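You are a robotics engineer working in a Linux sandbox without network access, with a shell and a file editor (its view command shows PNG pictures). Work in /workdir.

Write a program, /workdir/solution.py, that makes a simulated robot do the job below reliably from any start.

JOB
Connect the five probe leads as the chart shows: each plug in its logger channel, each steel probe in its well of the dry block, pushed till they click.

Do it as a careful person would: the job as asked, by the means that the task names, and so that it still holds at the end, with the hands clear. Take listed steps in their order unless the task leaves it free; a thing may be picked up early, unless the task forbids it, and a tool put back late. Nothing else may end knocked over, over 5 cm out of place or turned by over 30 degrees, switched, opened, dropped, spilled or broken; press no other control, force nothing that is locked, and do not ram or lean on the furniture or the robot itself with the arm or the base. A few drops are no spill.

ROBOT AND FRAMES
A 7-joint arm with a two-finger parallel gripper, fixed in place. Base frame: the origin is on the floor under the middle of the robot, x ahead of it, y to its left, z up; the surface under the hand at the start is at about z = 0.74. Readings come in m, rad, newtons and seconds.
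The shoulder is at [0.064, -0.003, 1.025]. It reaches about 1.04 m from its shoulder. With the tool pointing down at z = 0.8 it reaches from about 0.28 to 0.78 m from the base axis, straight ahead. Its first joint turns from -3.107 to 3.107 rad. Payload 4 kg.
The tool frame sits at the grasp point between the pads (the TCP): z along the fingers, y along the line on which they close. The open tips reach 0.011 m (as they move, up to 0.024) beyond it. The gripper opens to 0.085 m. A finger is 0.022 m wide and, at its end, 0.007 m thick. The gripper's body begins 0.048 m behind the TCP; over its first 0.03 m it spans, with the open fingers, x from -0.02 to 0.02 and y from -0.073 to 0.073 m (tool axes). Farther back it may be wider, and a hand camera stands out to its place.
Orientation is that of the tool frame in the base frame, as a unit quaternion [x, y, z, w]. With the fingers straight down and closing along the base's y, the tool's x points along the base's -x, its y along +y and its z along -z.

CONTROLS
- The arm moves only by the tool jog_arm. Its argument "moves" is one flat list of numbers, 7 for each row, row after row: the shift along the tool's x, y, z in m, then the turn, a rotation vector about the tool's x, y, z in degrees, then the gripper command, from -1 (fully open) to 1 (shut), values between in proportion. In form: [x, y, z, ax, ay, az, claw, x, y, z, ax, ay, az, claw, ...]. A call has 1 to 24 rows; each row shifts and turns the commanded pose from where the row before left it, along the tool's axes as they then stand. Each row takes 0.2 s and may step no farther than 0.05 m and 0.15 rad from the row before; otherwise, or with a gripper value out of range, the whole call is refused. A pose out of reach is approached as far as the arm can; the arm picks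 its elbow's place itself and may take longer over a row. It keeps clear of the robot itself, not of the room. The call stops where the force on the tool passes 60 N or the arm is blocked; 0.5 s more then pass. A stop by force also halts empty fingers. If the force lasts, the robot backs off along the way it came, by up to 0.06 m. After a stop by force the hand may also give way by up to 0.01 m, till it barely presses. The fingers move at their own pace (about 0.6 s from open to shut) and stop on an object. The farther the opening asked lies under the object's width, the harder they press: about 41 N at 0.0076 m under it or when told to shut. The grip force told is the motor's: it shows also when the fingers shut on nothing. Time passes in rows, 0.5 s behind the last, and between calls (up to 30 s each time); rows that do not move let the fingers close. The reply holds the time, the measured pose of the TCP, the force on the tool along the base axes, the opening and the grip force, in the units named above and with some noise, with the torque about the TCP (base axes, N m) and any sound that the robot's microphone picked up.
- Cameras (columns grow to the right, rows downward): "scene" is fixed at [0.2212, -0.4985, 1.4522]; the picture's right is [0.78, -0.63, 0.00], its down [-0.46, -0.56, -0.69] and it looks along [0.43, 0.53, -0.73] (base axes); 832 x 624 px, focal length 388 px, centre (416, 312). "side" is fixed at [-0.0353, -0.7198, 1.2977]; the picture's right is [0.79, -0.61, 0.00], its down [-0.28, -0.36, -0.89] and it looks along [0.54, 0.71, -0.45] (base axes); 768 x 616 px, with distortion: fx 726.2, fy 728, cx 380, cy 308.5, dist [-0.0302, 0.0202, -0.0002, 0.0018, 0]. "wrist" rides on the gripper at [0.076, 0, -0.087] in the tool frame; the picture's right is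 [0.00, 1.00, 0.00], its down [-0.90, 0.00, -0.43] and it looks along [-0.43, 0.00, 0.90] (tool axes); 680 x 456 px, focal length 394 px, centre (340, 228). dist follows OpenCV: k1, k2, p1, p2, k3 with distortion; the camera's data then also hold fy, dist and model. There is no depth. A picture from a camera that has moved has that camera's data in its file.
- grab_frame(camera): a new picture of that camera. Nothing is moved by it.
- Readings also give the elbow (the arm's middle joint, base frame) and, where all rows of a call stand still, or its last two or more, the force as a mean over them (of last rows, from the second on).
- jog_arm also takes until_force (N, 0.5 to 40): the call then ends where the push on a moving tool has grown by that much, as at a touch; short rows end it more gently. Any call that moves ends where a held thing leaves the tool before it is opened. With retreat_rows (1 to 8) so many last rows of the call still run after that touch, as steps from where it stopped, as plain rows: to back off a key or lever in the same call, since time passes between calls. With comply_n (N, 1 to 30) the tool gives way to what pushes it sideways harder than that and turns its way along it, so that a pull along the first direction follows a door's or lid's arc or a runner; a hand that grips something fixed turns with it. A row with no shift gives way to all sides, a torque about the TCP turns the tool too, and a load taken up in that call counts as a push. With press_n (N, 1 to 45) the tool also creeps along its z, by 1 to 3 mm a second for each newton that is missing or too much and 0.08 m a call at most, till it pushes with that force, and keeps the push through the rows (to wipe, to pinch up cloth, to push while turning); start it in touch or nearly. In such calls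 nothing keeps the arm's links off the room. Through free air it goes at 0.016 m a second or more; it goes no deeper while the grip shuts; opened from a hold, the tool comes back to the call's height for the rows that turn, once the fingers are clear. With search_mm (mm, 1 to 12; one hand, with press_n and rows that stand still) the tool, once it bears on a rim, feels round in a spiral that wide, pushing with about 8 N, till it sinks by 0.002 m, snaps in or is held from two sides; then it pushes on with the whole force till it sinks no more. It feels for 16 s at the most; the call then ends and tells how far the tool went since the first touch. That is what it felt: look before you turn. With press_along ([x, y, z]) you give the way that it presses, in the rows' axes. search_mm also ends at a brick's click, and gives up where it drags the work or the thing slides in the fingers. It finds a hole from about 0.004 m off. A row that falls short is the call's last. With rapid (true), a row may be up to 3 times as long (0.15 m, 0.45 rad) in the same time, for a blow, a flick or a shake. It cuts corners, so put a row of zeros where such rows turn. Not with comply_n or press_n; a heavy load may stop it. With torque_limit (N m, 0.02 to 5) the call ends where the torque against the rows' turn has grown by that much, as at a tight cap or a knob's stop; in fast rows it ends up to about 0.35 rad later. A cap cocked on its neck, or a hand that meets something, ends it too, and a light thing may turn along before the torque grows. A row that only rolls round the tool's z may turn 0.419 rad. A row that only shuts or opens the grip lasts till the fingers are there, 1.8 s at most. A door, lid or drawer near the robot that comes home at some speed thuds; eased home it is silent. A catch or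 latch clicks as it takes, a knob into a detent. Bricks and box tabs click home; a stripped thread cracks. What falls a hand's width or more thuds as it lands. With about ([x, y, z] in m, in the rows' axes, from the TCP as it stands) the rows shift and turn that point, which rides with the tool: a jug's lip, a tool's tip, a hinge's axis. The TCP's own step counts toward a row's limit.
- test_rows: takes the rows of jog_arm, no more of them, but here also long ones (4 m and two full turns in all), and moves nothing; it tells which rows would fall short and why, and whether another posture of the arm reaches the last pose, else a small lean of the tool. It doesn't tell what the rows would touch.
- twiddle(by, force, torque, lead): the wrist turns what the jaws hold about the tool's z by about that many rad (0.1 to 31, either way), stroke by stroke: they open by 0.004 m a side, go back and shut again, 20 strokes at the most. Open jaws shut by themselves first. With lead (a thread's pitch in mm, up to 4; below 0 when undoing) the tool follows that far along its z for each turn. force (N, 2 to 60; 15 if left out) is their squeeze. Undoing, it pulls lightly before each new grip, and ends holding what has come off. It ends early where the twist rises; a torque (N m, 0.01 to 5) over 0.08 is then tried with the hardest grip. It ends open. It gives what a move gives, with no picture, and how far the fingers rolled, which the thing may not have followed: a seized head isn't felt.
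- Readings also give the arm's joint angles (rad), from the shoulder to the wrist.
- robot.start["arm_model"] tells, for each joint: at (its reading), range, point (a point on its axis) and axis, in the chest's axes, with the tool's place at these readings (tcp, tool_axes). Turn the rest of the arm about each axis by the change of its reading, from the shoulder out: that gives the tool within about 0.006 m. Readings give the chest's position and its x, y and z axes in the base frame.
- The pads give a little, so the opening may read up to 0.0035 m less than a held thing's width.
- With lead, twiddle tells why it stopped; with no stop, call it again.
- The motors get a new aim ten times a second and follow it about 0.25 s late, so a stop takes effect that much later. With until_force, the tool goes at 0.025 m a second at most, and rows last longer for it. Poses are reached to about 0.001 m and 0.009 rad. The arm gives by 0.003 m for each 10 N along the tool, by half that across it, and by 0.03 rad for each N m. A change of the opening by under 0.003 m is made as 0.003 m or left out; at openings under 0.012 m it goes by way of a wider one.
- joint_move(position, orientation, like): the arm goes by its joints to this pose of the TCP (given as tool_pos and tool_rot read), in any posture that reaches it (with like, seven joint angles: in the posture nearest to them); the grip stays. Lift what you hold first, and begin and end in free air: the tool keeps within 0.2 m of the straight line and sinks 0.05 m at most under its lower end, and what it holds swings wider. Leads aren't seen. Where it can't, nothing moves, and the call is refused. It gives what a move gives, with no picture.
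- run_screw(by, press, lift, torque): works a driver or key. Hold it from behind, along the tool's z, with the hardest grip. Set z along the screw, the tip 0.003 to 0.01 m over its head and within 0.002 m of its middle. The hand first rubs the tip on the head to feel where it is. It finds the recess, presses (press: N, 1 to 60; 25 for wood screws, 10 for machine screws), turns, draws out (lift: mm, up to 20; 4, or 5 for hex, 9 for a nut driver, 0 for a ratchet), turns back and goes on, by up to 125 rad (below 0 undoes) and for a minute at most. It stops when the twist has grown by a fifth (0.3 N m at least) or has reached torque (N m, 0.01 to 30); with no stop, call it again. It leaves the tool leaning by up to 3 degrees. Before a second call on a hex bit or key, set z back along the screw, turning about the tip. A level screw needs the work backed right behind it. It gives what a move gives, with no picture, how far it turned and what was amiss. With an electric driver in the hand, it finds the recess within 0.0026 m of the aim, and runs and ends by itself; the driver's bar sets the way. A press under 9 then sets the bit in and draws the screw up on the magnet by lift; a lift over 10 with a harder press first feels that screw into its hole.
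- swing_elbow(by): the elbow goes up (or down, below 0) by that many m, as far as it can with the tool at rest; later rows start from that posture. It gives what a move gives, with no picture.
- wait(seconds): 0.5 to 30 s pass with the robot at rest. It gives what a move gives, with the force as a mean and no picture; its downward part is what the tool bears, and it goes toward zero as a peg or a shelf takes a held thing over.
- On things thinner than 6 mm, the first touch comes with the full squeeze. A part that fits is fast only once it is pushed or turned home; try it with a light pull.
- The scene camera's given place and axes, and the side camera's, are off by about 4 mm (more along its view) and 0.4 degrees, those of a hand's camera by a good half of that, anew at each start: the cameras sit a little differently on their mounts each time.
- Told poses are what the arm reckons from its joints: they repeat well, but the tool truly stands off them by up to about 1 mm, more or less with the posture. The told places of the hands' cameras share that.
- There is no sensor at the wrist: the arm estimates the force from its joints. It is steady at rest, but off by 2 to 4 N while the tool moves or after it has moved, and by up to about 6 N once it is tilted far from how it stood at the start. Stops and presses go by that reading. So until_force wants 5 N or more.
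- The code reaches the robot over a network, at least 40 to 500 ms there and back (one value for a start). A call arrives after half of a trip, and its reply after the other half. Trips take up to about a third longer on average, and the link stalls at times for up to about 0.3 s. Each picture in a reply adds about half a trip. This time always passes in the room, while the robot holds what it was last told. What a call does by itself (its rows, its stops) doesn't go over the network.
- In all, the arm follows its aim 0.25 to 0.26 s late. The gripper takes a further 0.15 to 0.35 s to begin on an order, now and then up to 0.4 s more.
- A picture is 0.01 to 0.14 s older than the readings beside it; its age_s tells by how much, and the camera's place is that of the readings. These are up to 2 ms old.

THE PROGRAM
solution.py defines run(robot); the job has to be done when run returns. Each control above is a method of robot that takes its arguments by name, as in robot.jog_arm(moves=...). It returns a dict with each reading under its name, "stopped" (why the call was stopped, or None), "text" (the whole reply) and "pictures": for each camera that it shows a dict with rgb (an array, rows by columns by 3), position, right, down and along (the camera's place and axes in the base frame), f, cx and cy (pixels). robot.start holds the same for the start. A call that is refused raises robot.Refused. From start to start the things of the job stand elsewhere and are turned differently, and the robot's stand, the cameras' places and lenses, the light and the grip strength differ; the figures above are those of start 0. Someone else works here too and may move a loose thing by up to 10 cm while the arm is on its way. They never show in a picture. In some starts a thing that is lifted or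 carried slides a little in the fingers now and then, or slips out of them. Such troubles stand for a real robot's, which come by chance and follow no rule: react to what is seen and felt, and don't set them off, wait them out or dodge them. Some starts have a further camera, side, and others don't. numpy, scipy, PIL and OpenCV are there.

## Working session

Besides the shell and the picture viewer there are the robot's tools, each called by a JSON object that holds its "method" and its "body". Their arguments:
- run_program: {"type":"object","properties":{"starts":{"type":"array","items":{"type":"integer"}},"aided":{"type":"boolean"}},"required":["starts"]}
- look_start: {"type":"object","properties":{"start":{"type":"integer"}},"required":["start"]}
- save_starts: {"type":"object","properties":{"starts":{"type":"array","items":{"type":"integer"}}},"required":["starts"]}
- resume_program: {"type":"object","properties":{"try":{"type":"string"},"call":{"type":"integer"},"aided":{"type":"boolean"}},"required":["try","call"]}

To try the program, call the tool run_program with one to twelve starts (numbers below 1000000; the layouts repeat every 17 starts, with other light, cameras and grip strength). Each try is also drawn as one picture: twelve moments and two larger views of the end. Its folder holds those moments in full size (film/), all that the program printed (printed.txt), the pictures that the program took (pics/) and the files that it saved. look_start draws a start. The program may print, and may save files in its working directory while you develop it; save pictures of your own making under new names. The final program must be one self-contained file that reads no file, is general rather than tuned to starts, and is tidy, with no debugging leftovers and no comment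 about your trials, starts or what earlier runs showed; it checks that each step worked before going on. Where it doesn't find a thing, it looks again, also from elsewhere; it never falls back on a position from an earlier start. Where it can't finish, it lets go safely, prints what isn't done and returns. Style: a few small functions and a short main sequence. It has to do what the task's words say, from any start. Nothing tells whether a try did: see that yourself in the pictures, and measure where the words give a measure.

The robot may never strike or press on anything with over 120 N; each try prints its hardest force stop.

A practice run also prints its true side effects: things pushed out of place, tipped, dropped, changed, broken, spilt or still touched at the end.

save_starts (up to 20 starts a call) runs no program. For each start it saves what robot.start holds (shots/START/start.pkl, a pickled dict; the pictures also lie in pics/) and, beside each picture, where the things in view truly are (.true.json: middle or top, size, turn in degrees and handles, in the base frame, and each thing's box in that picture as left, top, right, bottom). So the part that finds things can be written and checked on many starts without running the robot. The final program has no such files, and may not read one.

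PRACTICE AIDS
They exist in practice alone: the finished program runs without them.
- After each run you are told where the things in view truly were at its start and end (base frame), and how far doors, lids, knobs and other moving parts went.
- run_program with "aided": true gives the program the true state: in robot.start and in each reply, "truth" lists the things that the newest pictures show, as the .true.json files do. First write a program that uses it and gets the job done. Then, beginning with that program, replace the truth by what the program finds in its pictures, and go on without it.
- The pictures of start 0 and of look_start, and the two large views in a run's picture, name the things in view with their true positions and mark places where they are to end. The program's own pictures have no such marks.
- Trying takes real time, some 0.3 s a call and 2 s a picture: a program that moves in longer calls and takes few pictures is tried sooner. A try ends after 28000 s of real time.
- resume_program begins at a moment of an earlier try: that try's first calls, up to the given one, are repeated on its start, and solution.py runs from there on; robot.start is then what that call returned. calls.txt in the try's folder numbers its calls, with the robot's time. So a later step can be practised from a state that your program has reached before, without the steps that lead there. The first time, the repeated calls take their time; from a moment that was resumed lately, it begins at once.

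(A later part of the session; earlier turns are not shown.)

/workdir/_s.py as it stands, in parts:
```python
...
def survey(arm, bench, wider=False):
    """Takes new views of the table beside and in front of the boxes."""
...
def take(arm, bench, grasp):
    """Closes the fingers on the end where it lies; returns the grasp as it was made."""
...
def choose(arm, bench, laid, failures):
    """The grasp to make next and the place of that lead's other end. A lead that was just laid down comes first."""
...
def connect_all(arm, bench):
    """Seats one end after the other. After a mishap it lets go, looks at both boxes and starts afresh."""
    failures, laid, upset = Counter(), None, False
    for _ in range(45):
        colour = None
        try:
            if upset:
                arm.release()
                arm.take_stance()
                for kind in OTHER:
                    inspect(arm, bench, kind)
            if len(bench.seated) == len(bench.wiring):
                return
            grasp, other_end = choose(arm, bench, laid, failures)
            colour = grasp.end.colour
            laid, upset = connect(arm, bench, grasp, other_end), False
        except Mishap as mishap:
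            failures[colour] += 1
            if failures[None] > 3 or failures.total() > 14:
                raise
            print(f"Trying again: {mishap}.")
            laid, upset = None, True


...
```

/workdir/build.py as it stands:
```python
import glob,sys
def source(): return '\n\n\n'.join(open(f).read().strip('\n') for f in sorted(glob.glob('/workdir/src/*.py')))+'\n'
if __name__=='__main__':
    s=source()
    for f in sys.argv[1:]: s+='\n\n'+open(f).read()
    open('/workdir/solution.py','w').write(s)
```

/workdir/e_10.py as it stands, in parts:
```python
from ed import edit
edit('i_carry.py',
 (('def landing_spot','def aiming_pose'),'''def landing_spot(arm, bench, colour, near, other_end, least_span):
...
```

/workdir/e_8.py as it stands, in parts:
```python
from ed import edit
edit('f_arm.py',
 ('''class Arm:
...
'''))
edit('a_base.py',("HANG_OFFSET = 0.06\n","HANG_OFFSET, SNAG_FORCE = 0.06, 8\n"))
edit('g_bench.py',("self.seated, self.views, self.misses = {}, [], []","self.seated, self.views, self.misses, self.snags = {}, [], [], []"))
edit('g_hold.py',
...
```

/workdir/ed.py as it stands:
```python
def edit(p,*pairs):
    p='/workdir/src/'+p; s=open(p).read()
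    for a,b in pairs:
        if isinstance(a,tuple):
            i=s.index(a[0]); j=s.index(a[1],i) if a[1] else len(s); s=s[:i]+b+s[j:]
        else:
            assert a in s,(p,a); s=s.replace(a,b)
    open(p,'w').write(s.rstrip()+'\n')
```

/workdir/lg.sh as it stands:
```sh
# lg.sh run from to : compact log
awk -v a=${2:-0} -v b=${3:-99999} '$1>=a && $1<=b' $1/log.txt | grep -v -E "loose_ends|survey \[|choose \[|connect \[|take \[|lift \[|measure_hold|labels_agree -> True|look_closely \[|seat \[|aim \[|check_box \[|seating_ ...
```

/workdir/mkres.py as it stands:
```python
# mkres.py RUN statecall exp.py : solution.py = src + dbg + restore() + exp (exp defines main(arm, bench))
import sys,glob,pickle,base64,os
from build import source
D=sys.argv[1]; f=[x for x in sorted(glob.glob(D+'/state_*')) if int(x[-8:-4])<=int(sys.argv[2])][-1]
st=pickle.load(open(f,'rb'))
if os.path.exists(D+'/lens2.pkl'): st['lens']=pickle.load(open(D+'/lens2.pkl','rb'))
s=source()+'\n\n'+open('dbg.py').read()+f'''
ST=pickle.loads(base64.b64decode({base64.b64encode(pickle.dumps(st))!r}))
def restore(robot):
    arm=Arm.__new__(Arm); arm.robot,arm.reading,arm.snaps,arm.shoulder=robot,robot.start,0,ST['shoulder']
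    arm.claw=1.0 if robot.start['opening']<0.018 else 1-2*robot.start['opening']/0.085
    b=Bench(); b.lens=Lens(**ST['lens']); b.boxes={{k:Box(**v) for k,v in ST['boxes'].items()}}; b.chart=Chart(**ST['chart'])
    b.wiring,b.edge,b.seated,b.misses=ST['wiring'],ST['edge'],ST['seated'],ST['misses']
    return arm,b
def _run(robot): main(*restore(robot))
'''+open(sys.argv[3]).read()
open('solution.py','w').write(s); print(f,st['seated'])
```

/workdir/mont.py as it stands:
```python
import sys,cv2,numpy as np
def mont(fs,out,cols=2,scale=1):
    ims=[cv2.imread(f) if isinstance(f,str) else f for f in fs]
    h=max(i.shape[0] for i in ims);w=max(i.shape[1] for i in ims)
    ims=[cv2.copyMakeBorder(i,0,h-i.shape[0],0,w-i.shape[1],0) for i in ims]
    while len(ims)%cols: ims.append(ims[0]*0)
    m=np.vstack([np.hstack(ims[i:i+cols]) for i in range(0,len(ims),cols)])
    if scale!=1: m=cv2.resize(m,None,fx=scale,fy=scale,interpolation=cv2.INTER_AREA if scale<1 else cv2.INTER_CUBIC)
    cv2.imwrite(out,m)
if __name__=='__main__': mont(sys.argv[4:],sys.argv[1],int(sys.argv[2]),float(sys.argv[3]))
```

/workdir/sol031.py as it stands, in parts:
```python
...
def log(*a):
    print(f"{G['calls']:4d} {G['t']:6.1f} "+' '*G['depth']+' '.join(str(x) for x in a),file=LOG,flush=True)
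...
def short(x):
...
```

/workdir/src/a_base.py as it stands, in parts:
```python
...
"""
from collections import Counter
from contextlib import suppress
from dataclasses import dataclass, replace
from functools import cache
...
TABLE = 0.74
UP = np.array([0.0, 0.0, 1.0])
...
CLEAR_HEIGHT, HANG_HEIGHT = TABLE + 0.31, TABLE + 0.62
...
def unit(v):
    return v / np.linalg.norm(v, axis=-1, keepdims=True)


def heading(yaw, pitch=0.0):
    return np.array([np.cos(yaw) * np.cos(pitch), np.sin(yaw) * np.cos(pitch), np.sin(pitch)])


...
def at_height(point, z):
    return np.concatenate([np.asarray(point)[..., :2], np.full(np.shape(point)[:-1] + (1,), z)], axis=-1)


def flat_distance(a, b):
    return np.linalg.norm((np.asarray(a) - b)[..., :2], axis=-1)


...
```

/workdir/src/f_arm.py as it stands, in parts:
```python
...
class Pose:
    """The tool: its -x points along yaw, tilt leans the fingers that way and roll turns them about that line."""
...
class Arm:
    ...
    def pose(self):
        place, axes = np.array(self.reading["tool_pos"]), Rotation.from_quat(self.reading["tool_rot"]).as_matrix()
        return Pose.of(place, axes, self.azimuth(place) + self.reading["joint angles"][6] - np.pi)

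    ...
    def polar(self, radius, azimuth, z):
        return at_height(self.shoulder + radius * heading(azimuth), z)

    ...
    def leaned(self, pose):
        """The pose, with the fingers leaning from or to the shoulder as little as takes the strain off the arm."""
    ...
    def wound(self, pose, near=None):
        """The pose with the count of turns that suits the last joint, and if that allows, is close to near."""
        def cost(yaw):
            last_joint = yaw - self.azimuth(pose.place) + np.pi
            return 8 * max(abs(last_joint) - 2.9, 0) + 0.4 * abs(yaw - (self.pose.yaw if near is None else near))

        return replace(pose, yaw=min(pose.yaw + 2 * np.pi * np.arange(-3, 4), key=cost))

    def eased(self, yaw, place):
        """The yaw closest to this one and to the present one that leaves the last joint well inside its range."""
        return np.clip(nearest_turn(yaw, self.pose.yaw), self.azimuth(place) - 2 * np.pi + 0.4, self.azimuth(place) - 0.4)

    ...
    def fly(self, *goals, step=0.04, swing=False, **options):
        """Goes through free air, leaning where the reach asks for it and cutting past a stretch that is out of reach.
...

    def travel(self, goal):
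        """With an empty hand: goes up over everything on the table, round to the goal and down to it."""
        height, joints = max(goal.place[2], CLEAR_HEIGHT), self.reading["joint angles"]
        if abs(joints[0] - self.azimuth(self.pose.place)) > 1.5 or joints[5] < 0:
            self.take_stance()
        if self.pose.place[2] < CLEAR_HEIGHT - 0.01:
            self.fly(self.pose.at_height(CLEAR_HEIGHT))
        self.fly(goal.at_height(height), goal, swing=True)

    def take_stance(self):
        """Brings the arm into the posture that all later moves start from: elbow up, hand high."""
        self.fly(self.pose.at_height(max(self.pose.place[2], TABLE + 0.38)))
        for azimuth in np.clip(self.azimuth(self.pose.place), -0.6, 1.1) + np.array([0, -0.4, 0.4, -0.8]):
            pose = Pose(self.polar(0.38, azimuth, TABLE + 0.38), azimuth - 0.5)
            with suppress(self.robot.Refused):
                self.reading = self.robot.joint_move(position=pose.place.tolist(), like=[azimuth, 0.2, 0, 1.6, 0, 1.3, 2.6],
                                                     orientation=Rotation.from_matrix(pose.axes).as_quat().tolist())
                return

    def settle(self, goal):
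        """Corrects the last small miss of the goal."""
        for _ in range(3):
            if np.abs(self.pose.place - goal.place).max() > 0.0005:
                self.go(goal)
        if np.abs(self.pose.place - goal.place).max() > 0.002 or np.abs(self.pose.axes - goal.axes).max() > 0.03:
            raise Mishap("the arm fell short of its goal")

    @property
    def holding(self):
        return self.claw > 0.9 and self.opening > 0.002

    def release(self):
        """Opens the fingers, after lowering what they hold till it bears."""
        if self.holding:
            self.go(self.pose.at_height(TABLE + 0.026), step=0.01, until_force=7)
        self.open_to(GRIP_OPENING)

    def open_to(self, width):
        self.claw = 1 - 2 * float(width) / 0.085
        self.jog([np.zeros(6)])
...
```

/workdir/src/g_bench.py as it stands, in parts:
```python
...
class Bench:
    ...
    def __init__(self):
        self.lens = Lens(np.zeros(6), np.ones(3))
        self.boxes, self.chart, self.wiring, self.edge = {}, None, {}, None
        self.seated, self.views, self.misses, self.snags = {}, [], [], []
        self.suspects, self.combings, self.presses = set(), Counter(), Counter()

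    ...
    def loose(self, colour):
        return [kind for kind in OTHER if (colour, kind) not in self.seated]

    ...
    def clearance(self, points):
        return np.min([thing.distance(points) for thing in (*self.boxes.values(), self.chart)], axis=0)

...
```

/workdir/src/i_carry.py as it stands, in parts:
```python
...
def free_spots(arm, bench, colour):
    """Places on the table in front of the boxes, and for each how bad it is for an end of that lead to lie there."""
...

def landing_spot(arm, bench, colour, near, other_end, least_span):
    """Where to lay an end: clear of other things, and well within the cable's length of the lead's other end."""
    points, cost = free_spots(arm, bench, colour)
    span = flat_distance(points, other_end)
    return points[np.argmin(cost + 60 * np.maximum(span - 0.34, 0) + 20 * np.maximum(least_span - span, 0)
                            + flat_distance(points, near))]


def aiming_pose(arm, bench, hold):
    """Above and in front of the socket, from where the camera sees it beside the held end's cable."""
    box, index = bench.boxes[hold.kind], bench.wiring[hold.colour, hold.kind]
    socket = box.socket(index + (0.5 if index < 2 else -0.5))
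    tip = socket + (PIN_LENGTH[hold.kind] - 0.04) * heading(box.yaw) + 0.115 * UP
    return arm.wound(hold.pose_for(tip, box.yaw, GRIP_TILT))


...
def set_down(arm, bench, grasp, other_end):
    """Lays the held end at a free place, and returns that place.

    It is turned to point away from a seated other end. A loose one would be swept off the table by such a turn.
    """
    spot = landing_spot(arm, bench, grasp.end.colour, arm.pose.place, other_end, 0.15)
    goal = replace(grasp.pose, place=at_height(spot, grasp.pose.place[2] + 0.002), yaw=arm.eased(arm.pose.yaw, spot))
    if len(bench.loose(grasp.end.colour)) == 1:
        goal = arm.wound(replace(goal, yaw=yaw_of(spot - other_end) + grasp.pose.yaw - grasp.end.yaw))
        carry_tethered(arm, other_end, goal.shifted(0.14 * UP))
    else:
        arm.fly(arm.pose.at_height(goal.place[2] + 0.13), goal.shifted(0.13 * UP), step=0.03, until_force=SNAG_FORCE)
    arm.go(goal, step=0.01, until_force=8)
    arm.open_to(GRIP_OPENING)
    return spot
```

```bash
cd /workdir; python3 - <<'E'
import re,glob,numpy as np
sh=np.array([0.064,-0.003])
rows=[];bad=[]
for f in sorted(glob.glob('runs/0[23]*/log.txt')):
    for l in open(f):
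        m=re.search(r'view \d+ P\(\[(.*?)\] y(\S+) t(\S+) r(\S+)\) q3,7 (\S+) (\S+)',l)
        if m:
            p=np.array(m.group(1).split(),float); d=p[:2]-sh; az=np.arctan2(d[1],d[0]); r=np.hypot(*d)
            q7n=float(m.group(2))-az+np.pi
            if az>1.2 and q7n<1.5: rows.append((f[5:-8],round(az,2),round(r,2),round(p[2],2),round(q7n,1),float(m.group(5))))
        if 'out of reach' in l and 'jog_arm' in l:
            p=np.array(eval(re.search(r'jog_arm (\[.*?\])',l).group(1))); d=p[:2]-sh
            bad.append((f[5:-8],round(np.arctan2(d[1],d[0]),2),round(np.hypot(*d),2),round(p[2],2),l.split('(')[-1][:70].strip()))
seen=set()
for r in sorted(rows,key=lambda r:-r[1]):
    k=(r[0],r[1],r[2],r[4])
    if k not in seen and len(seen)<45: print(*r)
    seen.add(k)
print()
seen=set()
for b in bad:
    if b[:3] not in seen: print(*b)
    seen.add(b[:3])
E
```

```text
024_start24 1.66 0.63 0.88 -1.3 -0.258
027_start24 1.66 0.63 0.87 -1.3 0.086
025_start24 1.64 0.59 0.88 -1.2 0.581
029_start26 1.64 0.62 1.01 -2.7 0.185
031_start41 1.64 0.59 0.88 -1.2 -0.138
031_start41 1.64 0.59 0.83 -1.3 -0.093
024_start24 1.6 0.42 1.05 -2.7 -0.023
027_start24 1.6 0.42 1.05 -2.7 -0.016
024_start24 1.59 0.42 1.05 -2.7 -0.059
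027_start24 1.59 0.42 1.05 -2.7 0.031
031_start41 1.59 0.42 1.05 -2.7 0.054
031_start33 1.57 0.57 1.01 -2.7 -0.342
031_start33 1.57 0.59 0.88 -1.3 -0.641
023_start9 1.56 0.61 0.8 -0.5 0.202
024_start26 1.56 0.61 0.87 -0.6 0.304
028_start26 1.56 0.61 0.88 -0.5 -0.079
029_start26 1.56 0.61 0.88 -0.5 -0.009
030_start26 1.56 0.61 0.88 -0.5 0.183
023_start9 1.55 0.61 0.88 -0.5 0.195
024_start26 1.55 0.61 0.8 -0.5 0.297
028_start26 1.55 0.61 0.8 -0.5 -0.051
030_start26 1.55 0.61 0.8 -0.5 0.157
031_start33 1.54 0.57 1.01 -2.7 -0.115
024_start24 1.53 0.54 1.01 -2.7 0.084
031_start33 1.53 0.57 0.83 -1.2 -0.417
031_start33 1.52 0.57 0.88 -1.3 -0.428
031_start33 1.52 0.57 0.8 -1.2 -0.41
024_start18 1.51 0.55 0.88 -2.4 0.407
024_start18 1.51 0.69 0.88 -1.8 0.11
031_start35 1.51 0.67 0.88 -1.7 -0.288
031_start35 1.51 0.56 0.8 -2.2 0.305
024_start18 1.5 0.69 0.8 -1.8 0.134
024_start24 1.5 0.51 0.88 -2.8 0.03
029_start26 1.5 0.57 1.01 -2.7 -0.033
031_start35 1.5 0.56 0.88 -2.2 0.365
031_start41 1.49 0.5 1.01 -2.7 0.223
031_start41 1.49 0.52 0.88 -1.1 -0.161
030_start26 1.48 0.53 1.01 -2.7 0.489
030_start26 1.48 0.61 1.01 -2.7 0.567
023_start9 1.47 0.55 1.05 -2.7 0.698
024_start24 1.47 0.59 1.05 -2.7 0.129
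024_start24 1.47 0.5 0.88 -1.0 -0.173
024_start26 1.47 0.55 1.05 -2.7 0.51
027_start24 1.47 0.59 1.05 -2.7 0.576
027_start24 1.47 0.5 0.87 -1.0 -0.117

023_start0 -0.05 0.26 1.01 row 3: the arm would meet the robot's body; short by 0.017 m and 0.052
023_start12 1.17 0.45 1.05 row 7: the arm would meet the robot's body; short by 0.011 m and 0.017
023_start9 0.82 0.33 1.01 row 2: the arm would meet the robot's body; short by 0.023 m and 0.07
023_start9 1.26 0.36 1.01 row 11: the arm would meet the robot's body; short by 0.02 m and 0.105
023_start9 1.29 0.38 0.98 row 5: the arm would meet the robot's body; short by 0.01 m and 0.017
023_start9 0.8 0.33 1.01 1 is at the shoulder); short by 0.02 m and 0.07 rad)']
024_start21 -0.75 0.64 1.05 1 is at the shoulder); short by 0.001 m and 0.052 rad)']
024_start21 -0.57 0.63 1.05 1 is at the shoulder); short by 0.038 m and 0.105 rad)']
024_start24 1.43 0.46 1.01 row 12: the arm would meet the robot's body; short by 0.028 m and 0.0
024_start26 1.36 0.47 1.01 row 12: the arm would meet the robot's body; short by 0.008 m and 0.0
031_start40 1.43 0.52 1.05 row 10: the arm would meet the robot's body; short by 0.001 m and 0.10
031_start40 1.43 0.51 1.02 row 1: the arm would meet the robot's body; short by 0.031 m and 0.0 r
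```

```bash
cd /workdir; W=210 bash lg.sh runs/031_start31 265 480 | grep -E "OPT|choose|look_closely|lift|set_down|landing|view|!!|take|jog_arm" | cut -c1-200 | grep -v "^.*view [0-9]* P.* 1\.05" | head -70
```

```text
 265 522.7 set_down -> [ 0.4634 -0.1337 0.74 ]
 268 526.2 view 75 P([ 0.4531 -0.1252 1.009 ] y-0.72 t-0.00 r-0.00) q3,7 -0.562 2.545
 268 526.2 OPT blue [(3.0, 0, 1068), (3.1, 0, 848)]
 268 526.2 choose -> [G(E(blue [ 0.4637 -0.1308] y2.51 q1068) P([ 0.4668 -0.135 0.7664] y-3.77 t0.00 r-0.08) direct=False c3.00) [ 0.4586 -0.315 0.747 ]]
 273 535.5 view 76 P([ 0.4662 -0.1353 0.8751] y-3.77 t0.00 r-0.08) q3,7 0.012 -0.178
 273 535.5 look_closely -> G(E(blue [ 0.4634 -0.1306] y2.51 q1746) P([ 0.4665 -0.1348 0.7664] y-3.78 t0.00 r-0.08) direct=False c3.00)
 279 545.1 take -> G(E(blue [ 0.4634 -0.1306] y2.51 q1746) P([ 0.4667 -0.1351 0.7664] y-3.78 t0.00 r-0.08) direct=False c3.00)
 281 546.9 view 77 P([ 0.467 -0.135 0.7964] y-3.78 t0.00 r-0.08) q3,7 0.0 -0.145
 283 548.8 view 78 P([ 0.4663 -0.1346 0.8265] y-3.78 t0.00 r-0.08) q3,7 -0.017 -0.178
 285 551.0 view 79 P([ 0.4667 -0.1355 0.8668] y-3.78 t0.00 r-0.08) q3,7 -0.01 -0.188
 285 551.0 lift -> H(blue plug [-0.0203 -0. 0.0195] t0.002)
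 285 551.0 set_down [ G(E(blue [ 0.4634 -0.1306] y2.51 q1746) P([ 0.4667 -0.1351 0.7664] y-3.78 t0.00 r-0.08) direct=False c3.00) [ 0.4586 -0.315 0.747 ]]
 285 551.0 landing_spot -> [ 0.4634 -0.1337 0.74 ]
 288 560.0 set_down -> [ 0.4634 -0.1337 0.74 ]
 291 566.8 view 80 P([ 0.4511 -0.1347 1.009 ] y-6.21 t-0.00 r-0.01) q3,7 0.415 -2.608
 291 566.8 OPT blue [(3.0, 0, 982), (3.0, 0, 964)]
 291 566.8 choose -> [G(E(blue [ 0.4584 -0.3151] y3.51 q983) P([ 0.4636 -0.3147 0.7664] y-5.92 t0.00 r0.08) direct=False c3.00) [ 0.461 -0.1308 0.747 ]]
 295 572.0 view 81 P([ 0.4632 -0.3139 0.8745] y-5.92 t-0.00 r0.09) q3,7 0.333 -1.88
 295 572.0 look_closely -> G(E(blue [ 0.4591 -0.3149] y3.49 q2068) P([ 0.4643 -0.3147 0.7664] y-5.93 t0.00 r0.08) direct=False c3.00)
 299 580.1 take -> G(E(blue [ 0.4591 -0.3149] y3.49 q2068) P([ 0.4644 -0.3151 0.7661] y-5.93 t0.00 r0.08) direct=False c3.00)
 301 581.9 view 82 P([ 0.4644 -0.3152 0.7966] y-5.93 t0.00 r0.08) q3,7 0.319 -1.836
 303 583.7 view 83 P([ 0.4645 -0.3153 0.8264] y-5.93 t0.00 r0.08) q3,7 0.337 -1.85
 305 586.0 view 84 P([ 0.4645 -0.3142 0.8657] y-5.93 t0.00 r0.08) q3,7 0.358 -1.869
 305 586.0 lift -> H(blue probe [0.02 0. 0.0192] t0.002)
 305 586.0 set_down [ G(E(blue [ 0.4591 -0.3149] y3.49 q2068) P([ 0.4644 -0.3151 0.7661] y-5.93 t0.00 r0.08) direct=False c3.00) [ 0.461 -0.1308 0.747 ]]
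 305 586.0 landing_spot -> [ 0.4753 -0.4036 0.74 ]
 308 598.6 set_down -> [ 0.4753 -0.4036 0.74 ]
 311 603.0 view 85 P([ 0.463 -0.3985 1.0099] y-6.66 t0.00 r0.00) q3,7 0.55 -2.515
 311 603.0 OPT blue [(3.0, 1, 1179)]
 311 603.0 choose -> [G(E(blue [ 0.4678 -0.4016] y3.56 q1180) P([ 0.4748 -0.3985 0.7663] y-2.72 t0.14 r0.00) direct=True c0.00) [ 0.4678 -0.4016 0.747 ]]
 316 613.2 view 86 P([ 0.4743 -0.3973 0.877 ] y-2.72 t0.14 r-0.01) q3,7 -0.209 0.969
 316 613.2 look_closely -> G(E(blue [ 0.4675 -0.4019] y3.53 q1874) P([ 0.4747 -0.399 0.7663] y-2.75 t0.14 r0.00) direct=True c0.00)
 322 623.2 take -> G(E(blue [ 0.4675 -0.4019] y3.53 q1874) P([ 0.476 -0.3989 0.7662] y-2.75 t0.14 r0.00) direct=True c0.00)
 324 624.9 view 87 P([ 0.4754 -0.3987 0.7965] y-2.75 t0.14 r0.00) q3,7 -0.175 0.906
 326 626.8 view 88 P([ 0.4759 -0.3991 0.8264] y-2.75 t0.14 r0.00) q3,7 -0.18 0.922
 328 629.1 view 89 P([ 0.4754 -0.3991 0.8657] y-2.75 t0.14 r0.00) q3,7 -0.187 0.941
 328 629.1 lift -> H(blue probe [-0.021 -0. 0.0224] t0.141)
 328 629.1 landing_spot -> [ 0.4753 -0.4036 0.74 ]
 336 659.6 view 91 P([ 0.5009 -0.1547 0.9155] y-6.33 t0.14 r-0.00) q3,7 0.192 -2.674
 339 664.4 view 92 P([ 0.4867 -0.1335 0.8004] y-6.33 t0.14 r-0.00) q3,7 0.136 -2.601
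 364 691.4 view 93 P([ 0.5656 -0.1762 0.9895] y-6.22 t-0.00 r0.00) q3,7 0.262 -2.63
 367 695.6 view 94 P([ 0.4628 -0.3989 1.0089] y-6.66 t-0.00 r0.00) q3,7 0.358 -2.588
 367 695.6 OPT blue [(2.6, 1, 1222)]
 367 695.6 choose -> [G(E(blue [ 0.4993 -0.3792] y4.89 q1222) P([ 0.496 -0.372 0.7663] y-1.40 t0.14 r0.00) direct=True c2.59) [ 0.5648 -0.1371 0.782 ]]
 372 707.8 view 95 P([ 0.4958 -0.3724 0.877 ] y-1.40 t0.14 r-0.00) q3,7 -0.625 1.967
 372 707.8 look_closely -> G(E(blue [ 0.5002 -0.3798] y4.84 q1911) P([ 0.4992 -0.3722 0.7663] y-1.44 t0.14 r0.00) direct=True c1.69)
 377 716.7 . jog_arm [0.4993, -0.3717, 0.7719] [1.3, 0.1, 2.0] ["UNTIL row 4
 377 716.7 !! take the fingers did not get down to the blue lead
 377 716.7 !! connect the fingers did not get down to the blue lead
 382 725.2 view 96 P([0.5246 0.0499 0.989 ] y-0.29 t-0.00 r-0.00) q3,7 -0.468 2.552
 385 729.5 view 97 P([ 0.5639 -0.1779 0.9893] y-0.73 t-0.00 r-0.00) q3,7 -0.326 2.609
 389 736.0 view 98 P([ 0.6319 -0.4021 1.0497] y-1.02 t0.18 r0.08) q3,7 -0.239 2.676
 393 741.5 view 100 P([ 0.4232 -0.0519 1.0481] y-0.57 t0.00 r-0.01) q3,7 -0.482 2.611
 397 746.7 view 102 P([0.6173 0.2956 1.0498] y0.07 t-0.00 r-0.00) q3,7 -0.586 2.59
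 397 746.7 OPT red [(3.0, 0, 2538), (0.0, 1, 772)]
 397 746.7 OPT yellow [(1.0, 1, 1121), (5.7, 0, 855)]
 397 746.7 OPT green [(1.5, 1, 2171), (3.0, 1, 1464)]
 397 746.7 OPT blue [(4.9, 1, 990)]
 397 746.7 OPT white [(0.0, 1, 1778), (0.0, 1, 1459)]
 397 746.7 choose -> [G(E(blue [ 0.501 -0.3794] y4.86 q990) P([ 0.4977 -0.3646 0.767 ] y-1.42 t0.25 r0.00) direct=True c4.93) [ 0.565 -0.1367 0.782 ]]
 400 758.3 view 103 P([ 0.4981 -0.3635 0.8762] y-1.42 t0.25 r0.00) q3,7 -0.204 2.021
 400 758.3 look_closely -> G(E(blue [ 0.5015 -0.3803] y4.86 q2033) P([ 0.4992 -0.3654 0.767 ] y-1.42 t0.25 r0.00) direct=True c4.37)
 405 767.6 . jog_arm [0.4996, -0.3657, 0.7716] [-0.8, -0.2, 1.9] ["UNTIL row 5
 405 767.6 !! take the fingers did not get down to the blue lead
 405 767.6 !! connect the fingers did not get down to the blue lead
 410 775.6 view 104 P([0.5222 0.0506 0.9903] y-0.29 t-0.00 r0.00) q3,7 -0.48 2.552
 413 779.6 view 105 P([ 0.5646 -0.1785 0.9897] y-0.73 t-0.00 r0.00) q3,7 -0.335 2.611
 419 787.1 view 107 P([ 0.4548 -0.3715 1.0498] y-1.17 t-0.00 r0.00) q3,7 -0.225 2.644
 425 795.0 view 110 P([0.6183 0.2951 1.0493] y0.08 t-0.00 r0.00) q3,7 -0.595 2.595
 425 795.0 OPT red [(3.0, 0, 2648), (0.0, 1, 806)]
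```

```bash
cd /workdir; cat pm.py; python3 pm.py runs/031_start31 2 1.0 26 95 103 112
```

```text
import sys,glob,cv2
from mont import mont
# pm.py run cols scale n1 n2 ... : montage of the n-th grabbed pictures
D=sys.argv[1]; fs=sorted((f for f in glob.glob(D+"/pics/*.png") if "/000_" not in f),key=lambda f:int(f.split("/")[-1].split("_")[0]))
ims=[]
for n in sys.argv[4:]:
    im=cv2.imread(fs[int(n)-1]); 
    if im.shape[0]!=456: im=cv2.resize(im,None,fx=456/im.shape[0],fy=456/im.shape[0],interpolation=cv2.INTER_AREA)
    cv2.putText(im,n,(5,25),0,0.8,(0,255,255),2); ims.append(im)
mont(ims,'v/a.png',int(sys.argv[2]),float(sys.argv[3]))
```

View /workdir/v/a.png

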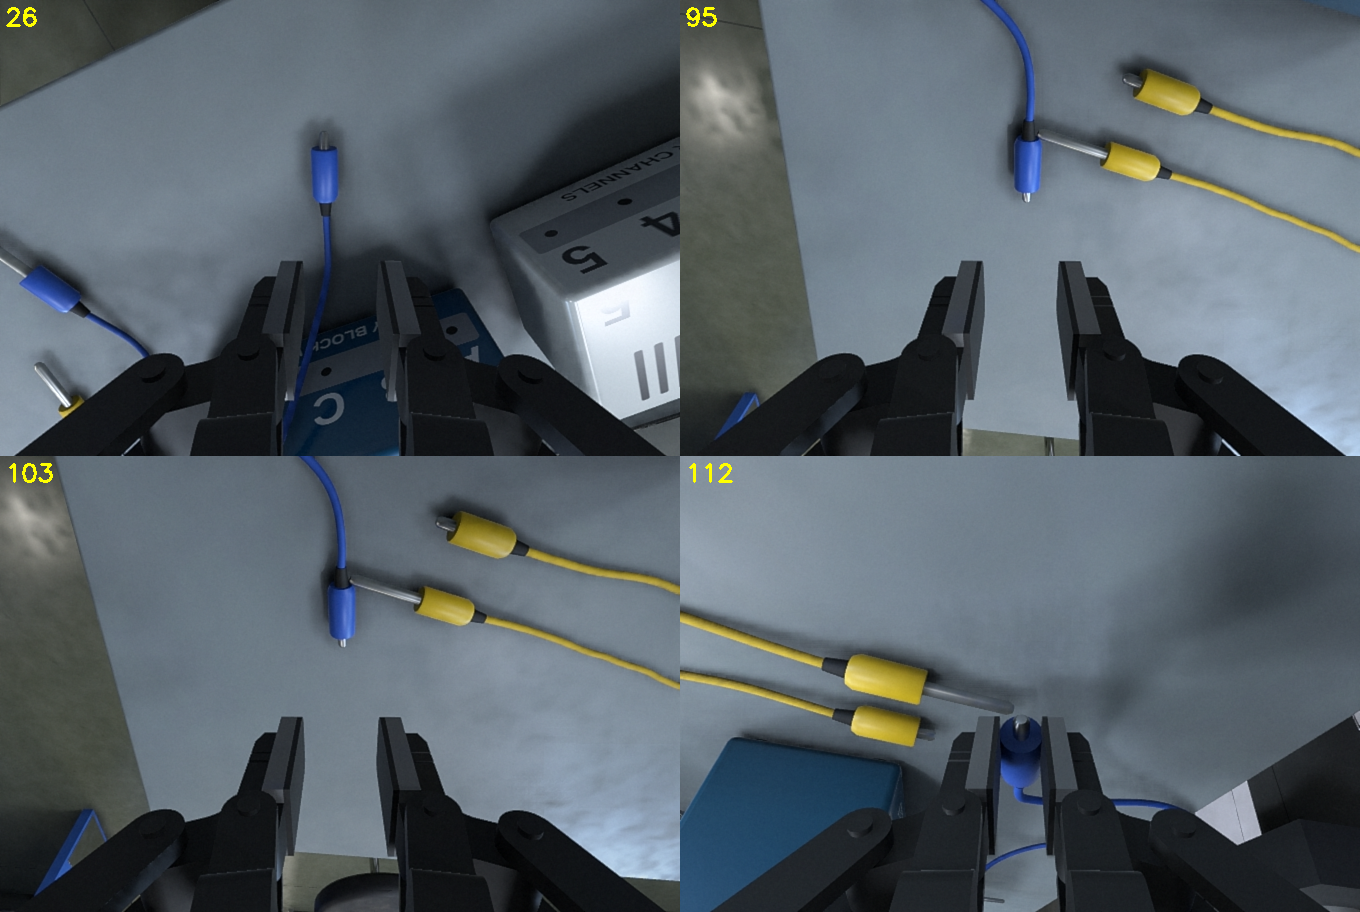

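```bash
cd /workdir; cp -r src v/src031; cat > e_11.py <<'E'
from ed import edit
edit('f_arm.py',
(('    def travel(self, goal):','    def settle(self, goal):'),'''    def travel(self, goal):
        """With an empty hand: goes up over everything on the table, round to the goal and down to it."""
        above, joints = goal.at_height(max(goal.place[2], CLEAR_HEIGHT)), self.reading["joint angles"]
        if abs(joints[0] - self.azimuth(self.pose.place)) > 1.5 or joints[5] < 0:
            self.take_stance()
        try:
            if self.pose.place[2] < CLEAR_HEIGHT - 0.01:
                self.fly(self.pose.at_height(CLEAR_HEIGHT))
            self.fly(above, goal, swing=True)
        except Mishap:
            if self.reading["stopped"]:
                raise
            self.take_stance()
            self.joint_move(self.leaned(above))
            self.fly(above, goal, swing=True)

    def joint_move(self, pose):
        """Goes to the pose by the joints, into the posture with the elbow straight up; False if that is refused."""
        azimuth = self.azimuth(pose.place)
        try:
            self.reading = self.robot.joint_move(
                position=pose.place.tolist(), orientation=Rotation.from_matrix(pose.axes).as_quat().tolist(),
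                like=[float(angle) for angle in (azimuth, 0.2, 0, 1.6, 0, 1.3, pose.yaw - azimuth + np.pi)])
        except self.robot.Refused:
            return False
        return True

    def take_stance(self):
        """Brings the arm into the posture that all later moves start from: elbow up, hand high."""
        try:
            self.fly(self.pose.at_height(max(self.pose.place[2], TABLE + 0.38)))
        except Mishap:
            if self.pose.place[2] < TABLE + 0.18:
                raise
        for azimuth in np.clip(self.azimuth(self.pose.place), -0.6, 1.1) + np.array([0, -0.4, 0.4, -0.8]):
            if self.joint_move(Pose(self.polar(0.38, azimuth, TABLE + 0.38), azimuth - 0.5)):
                return

'''))
edit('a_base.py',('from contextlib import suppress\n',''),('from collections import Counter','from collections import Counter, defaultdict'))
edit('g_bench.py',('''        self.suspects, self.combings, self.presses = set(), Counter(), Counter()''','''        self.suspects, self.combings, self.presses, self.spots = set(), Counter(), Counter(), defaultdict(list)'''))
edit('i_carry.py',
(('def landing_spot(','def aiming_pose'),'''def landing_spot(arm, bench, colour, near, other_end, least_span, pointing=None):
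    """Where to lay an end: clear of other things, and well within the cable's length of the lead's other end.

    The hand needs room behind the end, which points that way or else away from the other end. Places tried before count less.
    """
    points, cost = free_spots(arm, bench, colour)
    span = flat_distance(points, other_end)
    camera = points - 0.1 * (unit(at_height(points - other_end, 0)) if pointing is None else pointing) + 0.085 * UP
    cost += 60 * np.maximum(span - 0.34, 0) + 20 * np.maximum(least_span - span, 0) + flat_distance(points, near)
    cost += 100 * np.maximum(0.04 - bench.clearance(camera), 0)
    return points[np.argmin(cost + sum(3 * (flat_distance(points, spot) < 0.05) for spot in bench.spots[colour][:-1]))]


'''),
(('    spot = landing_spot(arm, bench, grasp.end.colour','        goal = arm.wound(replace(goal, yaw=yaw_of'),'''    colour, turned = grasp.end.colour, arm.pose.yaw - grasp.pose.yaw
    tethered = len(bench.loose(colour)) == 1
    spot = landing_spot(arm, bench, colour, arm.pose.place, other_end, 0.15, None if tethered else heading(grasp.end.yaw + turned))
    bench.spots[colour].append(spot)
    goal = replace(grasp.pose, place=at_height(spot, grasp.pose.place[2] + 0.002), yaw=arm.eased(arm.pose.yaw, spot))
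    if tethered:
'''))
E
python3 e_11.py; grep -n suppress src/*.py; grep -h -B1 -E "held thing left" runs/0[1-3]*/log.txt | grep -E "jog_arm" | cut -c1-110 | head -40
```

```text
  88  204.8   . jog_arm [0.381, -0.4929, 0.8833] [0.5, -0.1, 0.7] ['stopped in row 4: the held thing left the 
 511  867.0    . jog_arm [0.424, 0.1936, 0.8954] [-2.1, 0.9, -0.2] ['stops so far: 1', 'stopped in row 4: the 
 548  918.8   . jog_arm [0.2357, 0.4019, 1.2559] [-1.3, -0.8, 0.1] ['heard: thud', 'stops so far: 1', 'stopped
 610 1025.9   . jog_arm [0.2166, 0.5435, 1.1152] [-0.2, 1.4, -0.9] ['heard: thud', 'stops so far: 1', 'stopped
 643 1072.9   . jog_arm [0.3005, 0.5749, 1.2137] [-0.6, 0.4, -0.4] ['heard: thud, thud', 'stops so far: 1', 's
 707 1177.7   . jog_arm [0.2112, 0.5607, 1.1932] [0.3, 0.2, -0.5] ['heard: thud', 'stops so far: 1', 'stopped 
 740 1224.3   . jog_arm [0.2985, 0.4952, 1.2684] [-1.0, 1.3, 0.3] ['heard: thud', 'stops so far: 1', 'stopped 
 790 1304.4   . jog_arm [0.2008, 0.5746, 1.1706] [-1.8, 0.5, -0.4] ['heard: thud', 'stops so far: 1', 'stopped
 825 1354.2   . jog_arm [0.2856, 0.4429, 1.2874] [-0.7, -0.4, 0.2] ['heard: thud', 'stops so far: 1', 'stopped
 605 1040.2    . jog_arm [0.4453, 0.12, 0.8899] [0.1, 0.6, 1.0] ['stopped in row 4: the held thing left the to
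 299  514.4   . jog_arm [0.2575, 0.4973, 0.9272] [-0.3, 0.4, 0.0] ['stopped in row 6: the held thing left the 
 356  772.4    . jog_arm [0.15, 0.4027, 0.8985] [-0.3, 0.8, -0.7] ['stopped in row 5: the held thing left the 
 195  411.7   . jog_arm [0.4361, 0.0771, 0.827] [-0.4, -0.3, 0.6] ['stopped in row 2: the held thing left the 
 357  644.1   . jog_arm [0.6471, 0.1057, 0.826] [0.1, 0.7, -0.3] ['stopped in row 2: the held thing left the t
  57   94.2  . jog_arm [0.4904, 0.3645, 0.8667] [-0.2, -0.7, -2.0] ['heard: thud', 'stopped in row 3: the held
 165  313.8   . jog_arm [0.5605, 0.2707, 0.8258] [1.8, 1.4, -0.6] ['stopped in row 3: the held thing left the 
 272  488.0   . jog_arm [0.4588, 0.039, 0.992] [2.4, 2.8, -1.6] ['heard: thud', 'stopped in row 8: the held th
 230  457.8   . jog_arm [0.4636, -0.134, 0.8983] [0.0, 0.3, 0.7] ['heard: thud', 'stopped in row 3: the held t
```

```bash
cd /workdir; cat > e_12.py <<'E'
from ed import edit
edit('i_carry.py',
('least_span, pointing=None):','least_span, pointing=None, tried=()):'),
('''    The hand needs room behind the end, which points that way or else away from the other end. Places tried before count less.''','''    The hand will need room behind the end, which points as given or else away from the other end.'''),
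('for spot in bench.spots[colour][:-1]))]','for spot in tried))]'),
('''    colour, turned = grasp.end.colour, arm.pose.yaw - grasp.pose.yaw
    tethered = len(bench.loose(colour)) == 1
    spot = landing_spot(arm, bench, colour, arm.pose.place, other_end, 0.15, None if tethered else heading(grasp.end.yaw + turned))
''','''    colour = grasp.end.colour
    tethered = len(bench.loose(colour)) == 1
    pointing = None if tethered else heading(grasp.end.yaw + arm.pose.yaw - grasp.pose.yaw)
    spot = landing_spot(arm, bench, colour, arm.pose.place, other_end, 0.15, pointing, bench.spots[colour])
'''))
E
python3 e_12.py
cat > exp/stuck.py <<'E'
def main(arm,bench):
    log('q',arm.reading['joint angles'])
    arm.take_stance()
    log('q',arm.reading['joint angles'],short(arm.pose))
    survey(arm,bench)
    grasp,other=choose(arm,bench,('red',np.array([0.1344,0.5172,0.74])),Counter())
    log('q',arm.reading['joint angles'],short(arm.pose))
    take(arm,bench,grasp)
    log('q',arm.reading['joint angles'],short(arm.pose))
E
python3 mkres.py runs/031_start40 64 exp/stuck.py
```

```text
runs/031_start40/state_0060.pkl {}
```

{"method": "resume_program", "body": {"try": "031_start40", "call": 64}}

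```text
start 40: the program ran to its end; ended at 217 s after 29 calls; force stops 0; side effects: tp red lead probe is still touched; picture: runs/032_start40/film.png
truly, at the start (base frame, m): red lead middle [0.349, 0.428, 0.743]; red plug middle [0.272, 0.346, 0.747], turned -63.0 degrees; red probe middle [0.277, 0.303, 0.747], turned -63.0 degrees; yellow lead middle [0.704, 0.061, 0.743]; yellow plug middle [0.595, -0.012, 0.747], turned -48.0 degrees; yellow probe middle [0.61, -0.052, 0.747], turned -48.0 degrees; green lead middle [0.355, 0.631, 0.744]; green plug middle [0.222, 0.628, 0.747], turned -82.0 degrees; green probe middle [0.218, 0.588, 0.747], turned -78.0 degrees; blue lead middle [0.914, 0.072, 0.743]; blue plug middle [0.788, 0.036, 0.747], turned -65.0 degrees; blue probe middle [0.791, -0.007, 0.747], turned -65.0 degrees; white lead middle [0.312, 0.547, 0.743]; white plug middle [0.204, 0.472, 0.747], turned -44.0 degrees; white probe middle [0.222, 0.433, 0.747], turned -44.0 degrees; probe logger middle [0.455, 0.364, 0.783], turned -44.0 degrees
truly, at the end (base frame, m): red lead middle [0.275, 0.5, 0.746]; red plug middle [0.23, 0.365, 0.748], turned 174.0 degrees; red probe middle [0.115, 0.513, 0.748], turned 120.0 degrees; yellow lead middle [0.704, 0.061, 0.743]; yellow plug middle [0.595, -0.012, 0.747], turned -48.0 degrees; yellow probe middle [0.61, -0.052, 0.747], turned -48.0 degrees; green lead middle [0.355, 0.631, 0.744]; green plug middle [0.222, 0.628, 0.747], turned -82.0 degrees; green probe middle [0.218, 0.588, 0.747], turned -78.0 degrees; blue lead middle [0.914, 0.072, 0.743]; blue plug middle [0.788, 0.036, 0.747], turned -65.0 degrees; blue probe middle [0.791, -0.007, 0.747], turned -65.0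 degrees; white lead middle [0.312, 0.546, 0.743]; white plug middle [0.204, 0.472, 0.747], turned -46.0 degrees; white probe middle [0.222, 0.433, 0.747], turned -44.0 degrees; probe logger middle [0.455, 0.364, 0.783], turned -44.0 degrees
 calls 29 pics 7 t 216.7 real 45 cpu 2
```

```bash
cd /workdir; W=200 bash lg.sh runs/032_start40
```

```text
 0 0.0 q [1.96, 0.642, 1.026, 1.302, -0.541, 1.487, -2.281]
 1 148.2 . jog_arm [0.1375, 0.5038, 1.0182] [0.1, 1.8, -0.4] ["out of reach, approached as far as the arm can: row 1 (row 1: the arm would meet the robot's body; short by 0.034 m and 0.0 rad)"]
 1 148.2 . SWIVEL [1.96, 0.642, 1.026, 1.302, -0.541, 1.487, -2.281] [0.1375, 0.5038, 1.0182]
 2 149.2 . jog_arm [0.1376, 0.5038, 1.0182] [0.3, 1.9, -0.4] ["out of reach, approached as far as the arm can: row 1 (row 1: the arm would meet the robot's body; short by 0.034 m and 0.0 rad)"]
 3 150.5 . jog_arm [0.1376, 0.5038, 1.0182] [0.2, 1.7, -0.4] ["out of reach, approached as far as the arm can: row 1 (row 1: the arm would meet the robot's body; short by 0.034 m and 0.0 rad)"]
 4 165.7 q [1.086, 0.157, -0.014, 1.45, 0.002, 1.534, 2.637] P([0.2319 0.3386 1.1199] y0.59 t0.00 r0.00)
 7 170.3 view 1 P([0.29 0.5461 1.0496] y0.75 t-0.00 r-0.00) q3,7 -0.08 2.695
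 9 172.8 view 2 P([0.1771 0.4026 1.0496] y0.87 t0.00 r-0.00) q3,7 -0.152 2.683
 11 176.4 view 3 P([0.3696 0.1575 1.0505] y0.05 t-0.00 r0.00) q3,7 0.161 2.749
 13 180.3 view 4 P([ 0.6037 -0.0655 1.0507] y-0.54 t0.00 r-0.00) q3,7 0.457 2.892
 15 183.5 view 5 P([0.7583 0.028 1.0498] y-0.37 t0.18 r0.08) q3,7 0.422 2.82
 18 191.5 view 6 P([0.1281 0.5062 1.0069] y1.03 t-0.00 r-0.01) q3,7 0.084 2.763
 18 191.5 OPT red [(0.0, 1, 1143), (0.0, 1, 1025)]
 18 191.5 choose -> [G(E(red [0.129 0.5212] y3.68 q1143) P([0.1356 0.5252 0.7663] y-2.60 t0.14 r0.00) direct=True c0.00) [0.2304 0.365 0.747 ]]
 18 191.5 q [1.487, 0.513, 0.084, 1.299, -0.035, 1.337, 2.763] P([0.1281 0.5062 1.0069] y1.03 t-0.00 r-0.01)
 23 204.4 view 7 P([0.136 0.526 0.8758] y-2.60 t0.14 r0.00) q3,7 0.805 -0.361
 23 204.4 look_closely -> G(E(red [0.1268 0.5198] y3.67 q1799) P([0.1335 0.5237 0.7663] y-2.62 t0.14 r0.00) direct=True c0.00)
 29 216.7 take -> G(E(red [0.1268 0.5198] y3.67 q1799) P([0.1343 0.5236 0.7659] y-2.62 t0.15 r0.00) direct=True c0.00)
 29 216.7 q [1.747, 0.995, 0.719, 1.445, -0.775, 1.121, -0.295] P([0.1343 0.5236 0.7659] y-2.62 t0.15 r0.00)
```

```bash
cd /workdir; python3 build.py dbg.py; cp solution.py sol033.py; python3 -c "import ast;ast.parse(open('solution.py').read())"
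```

```text
(no output)
```

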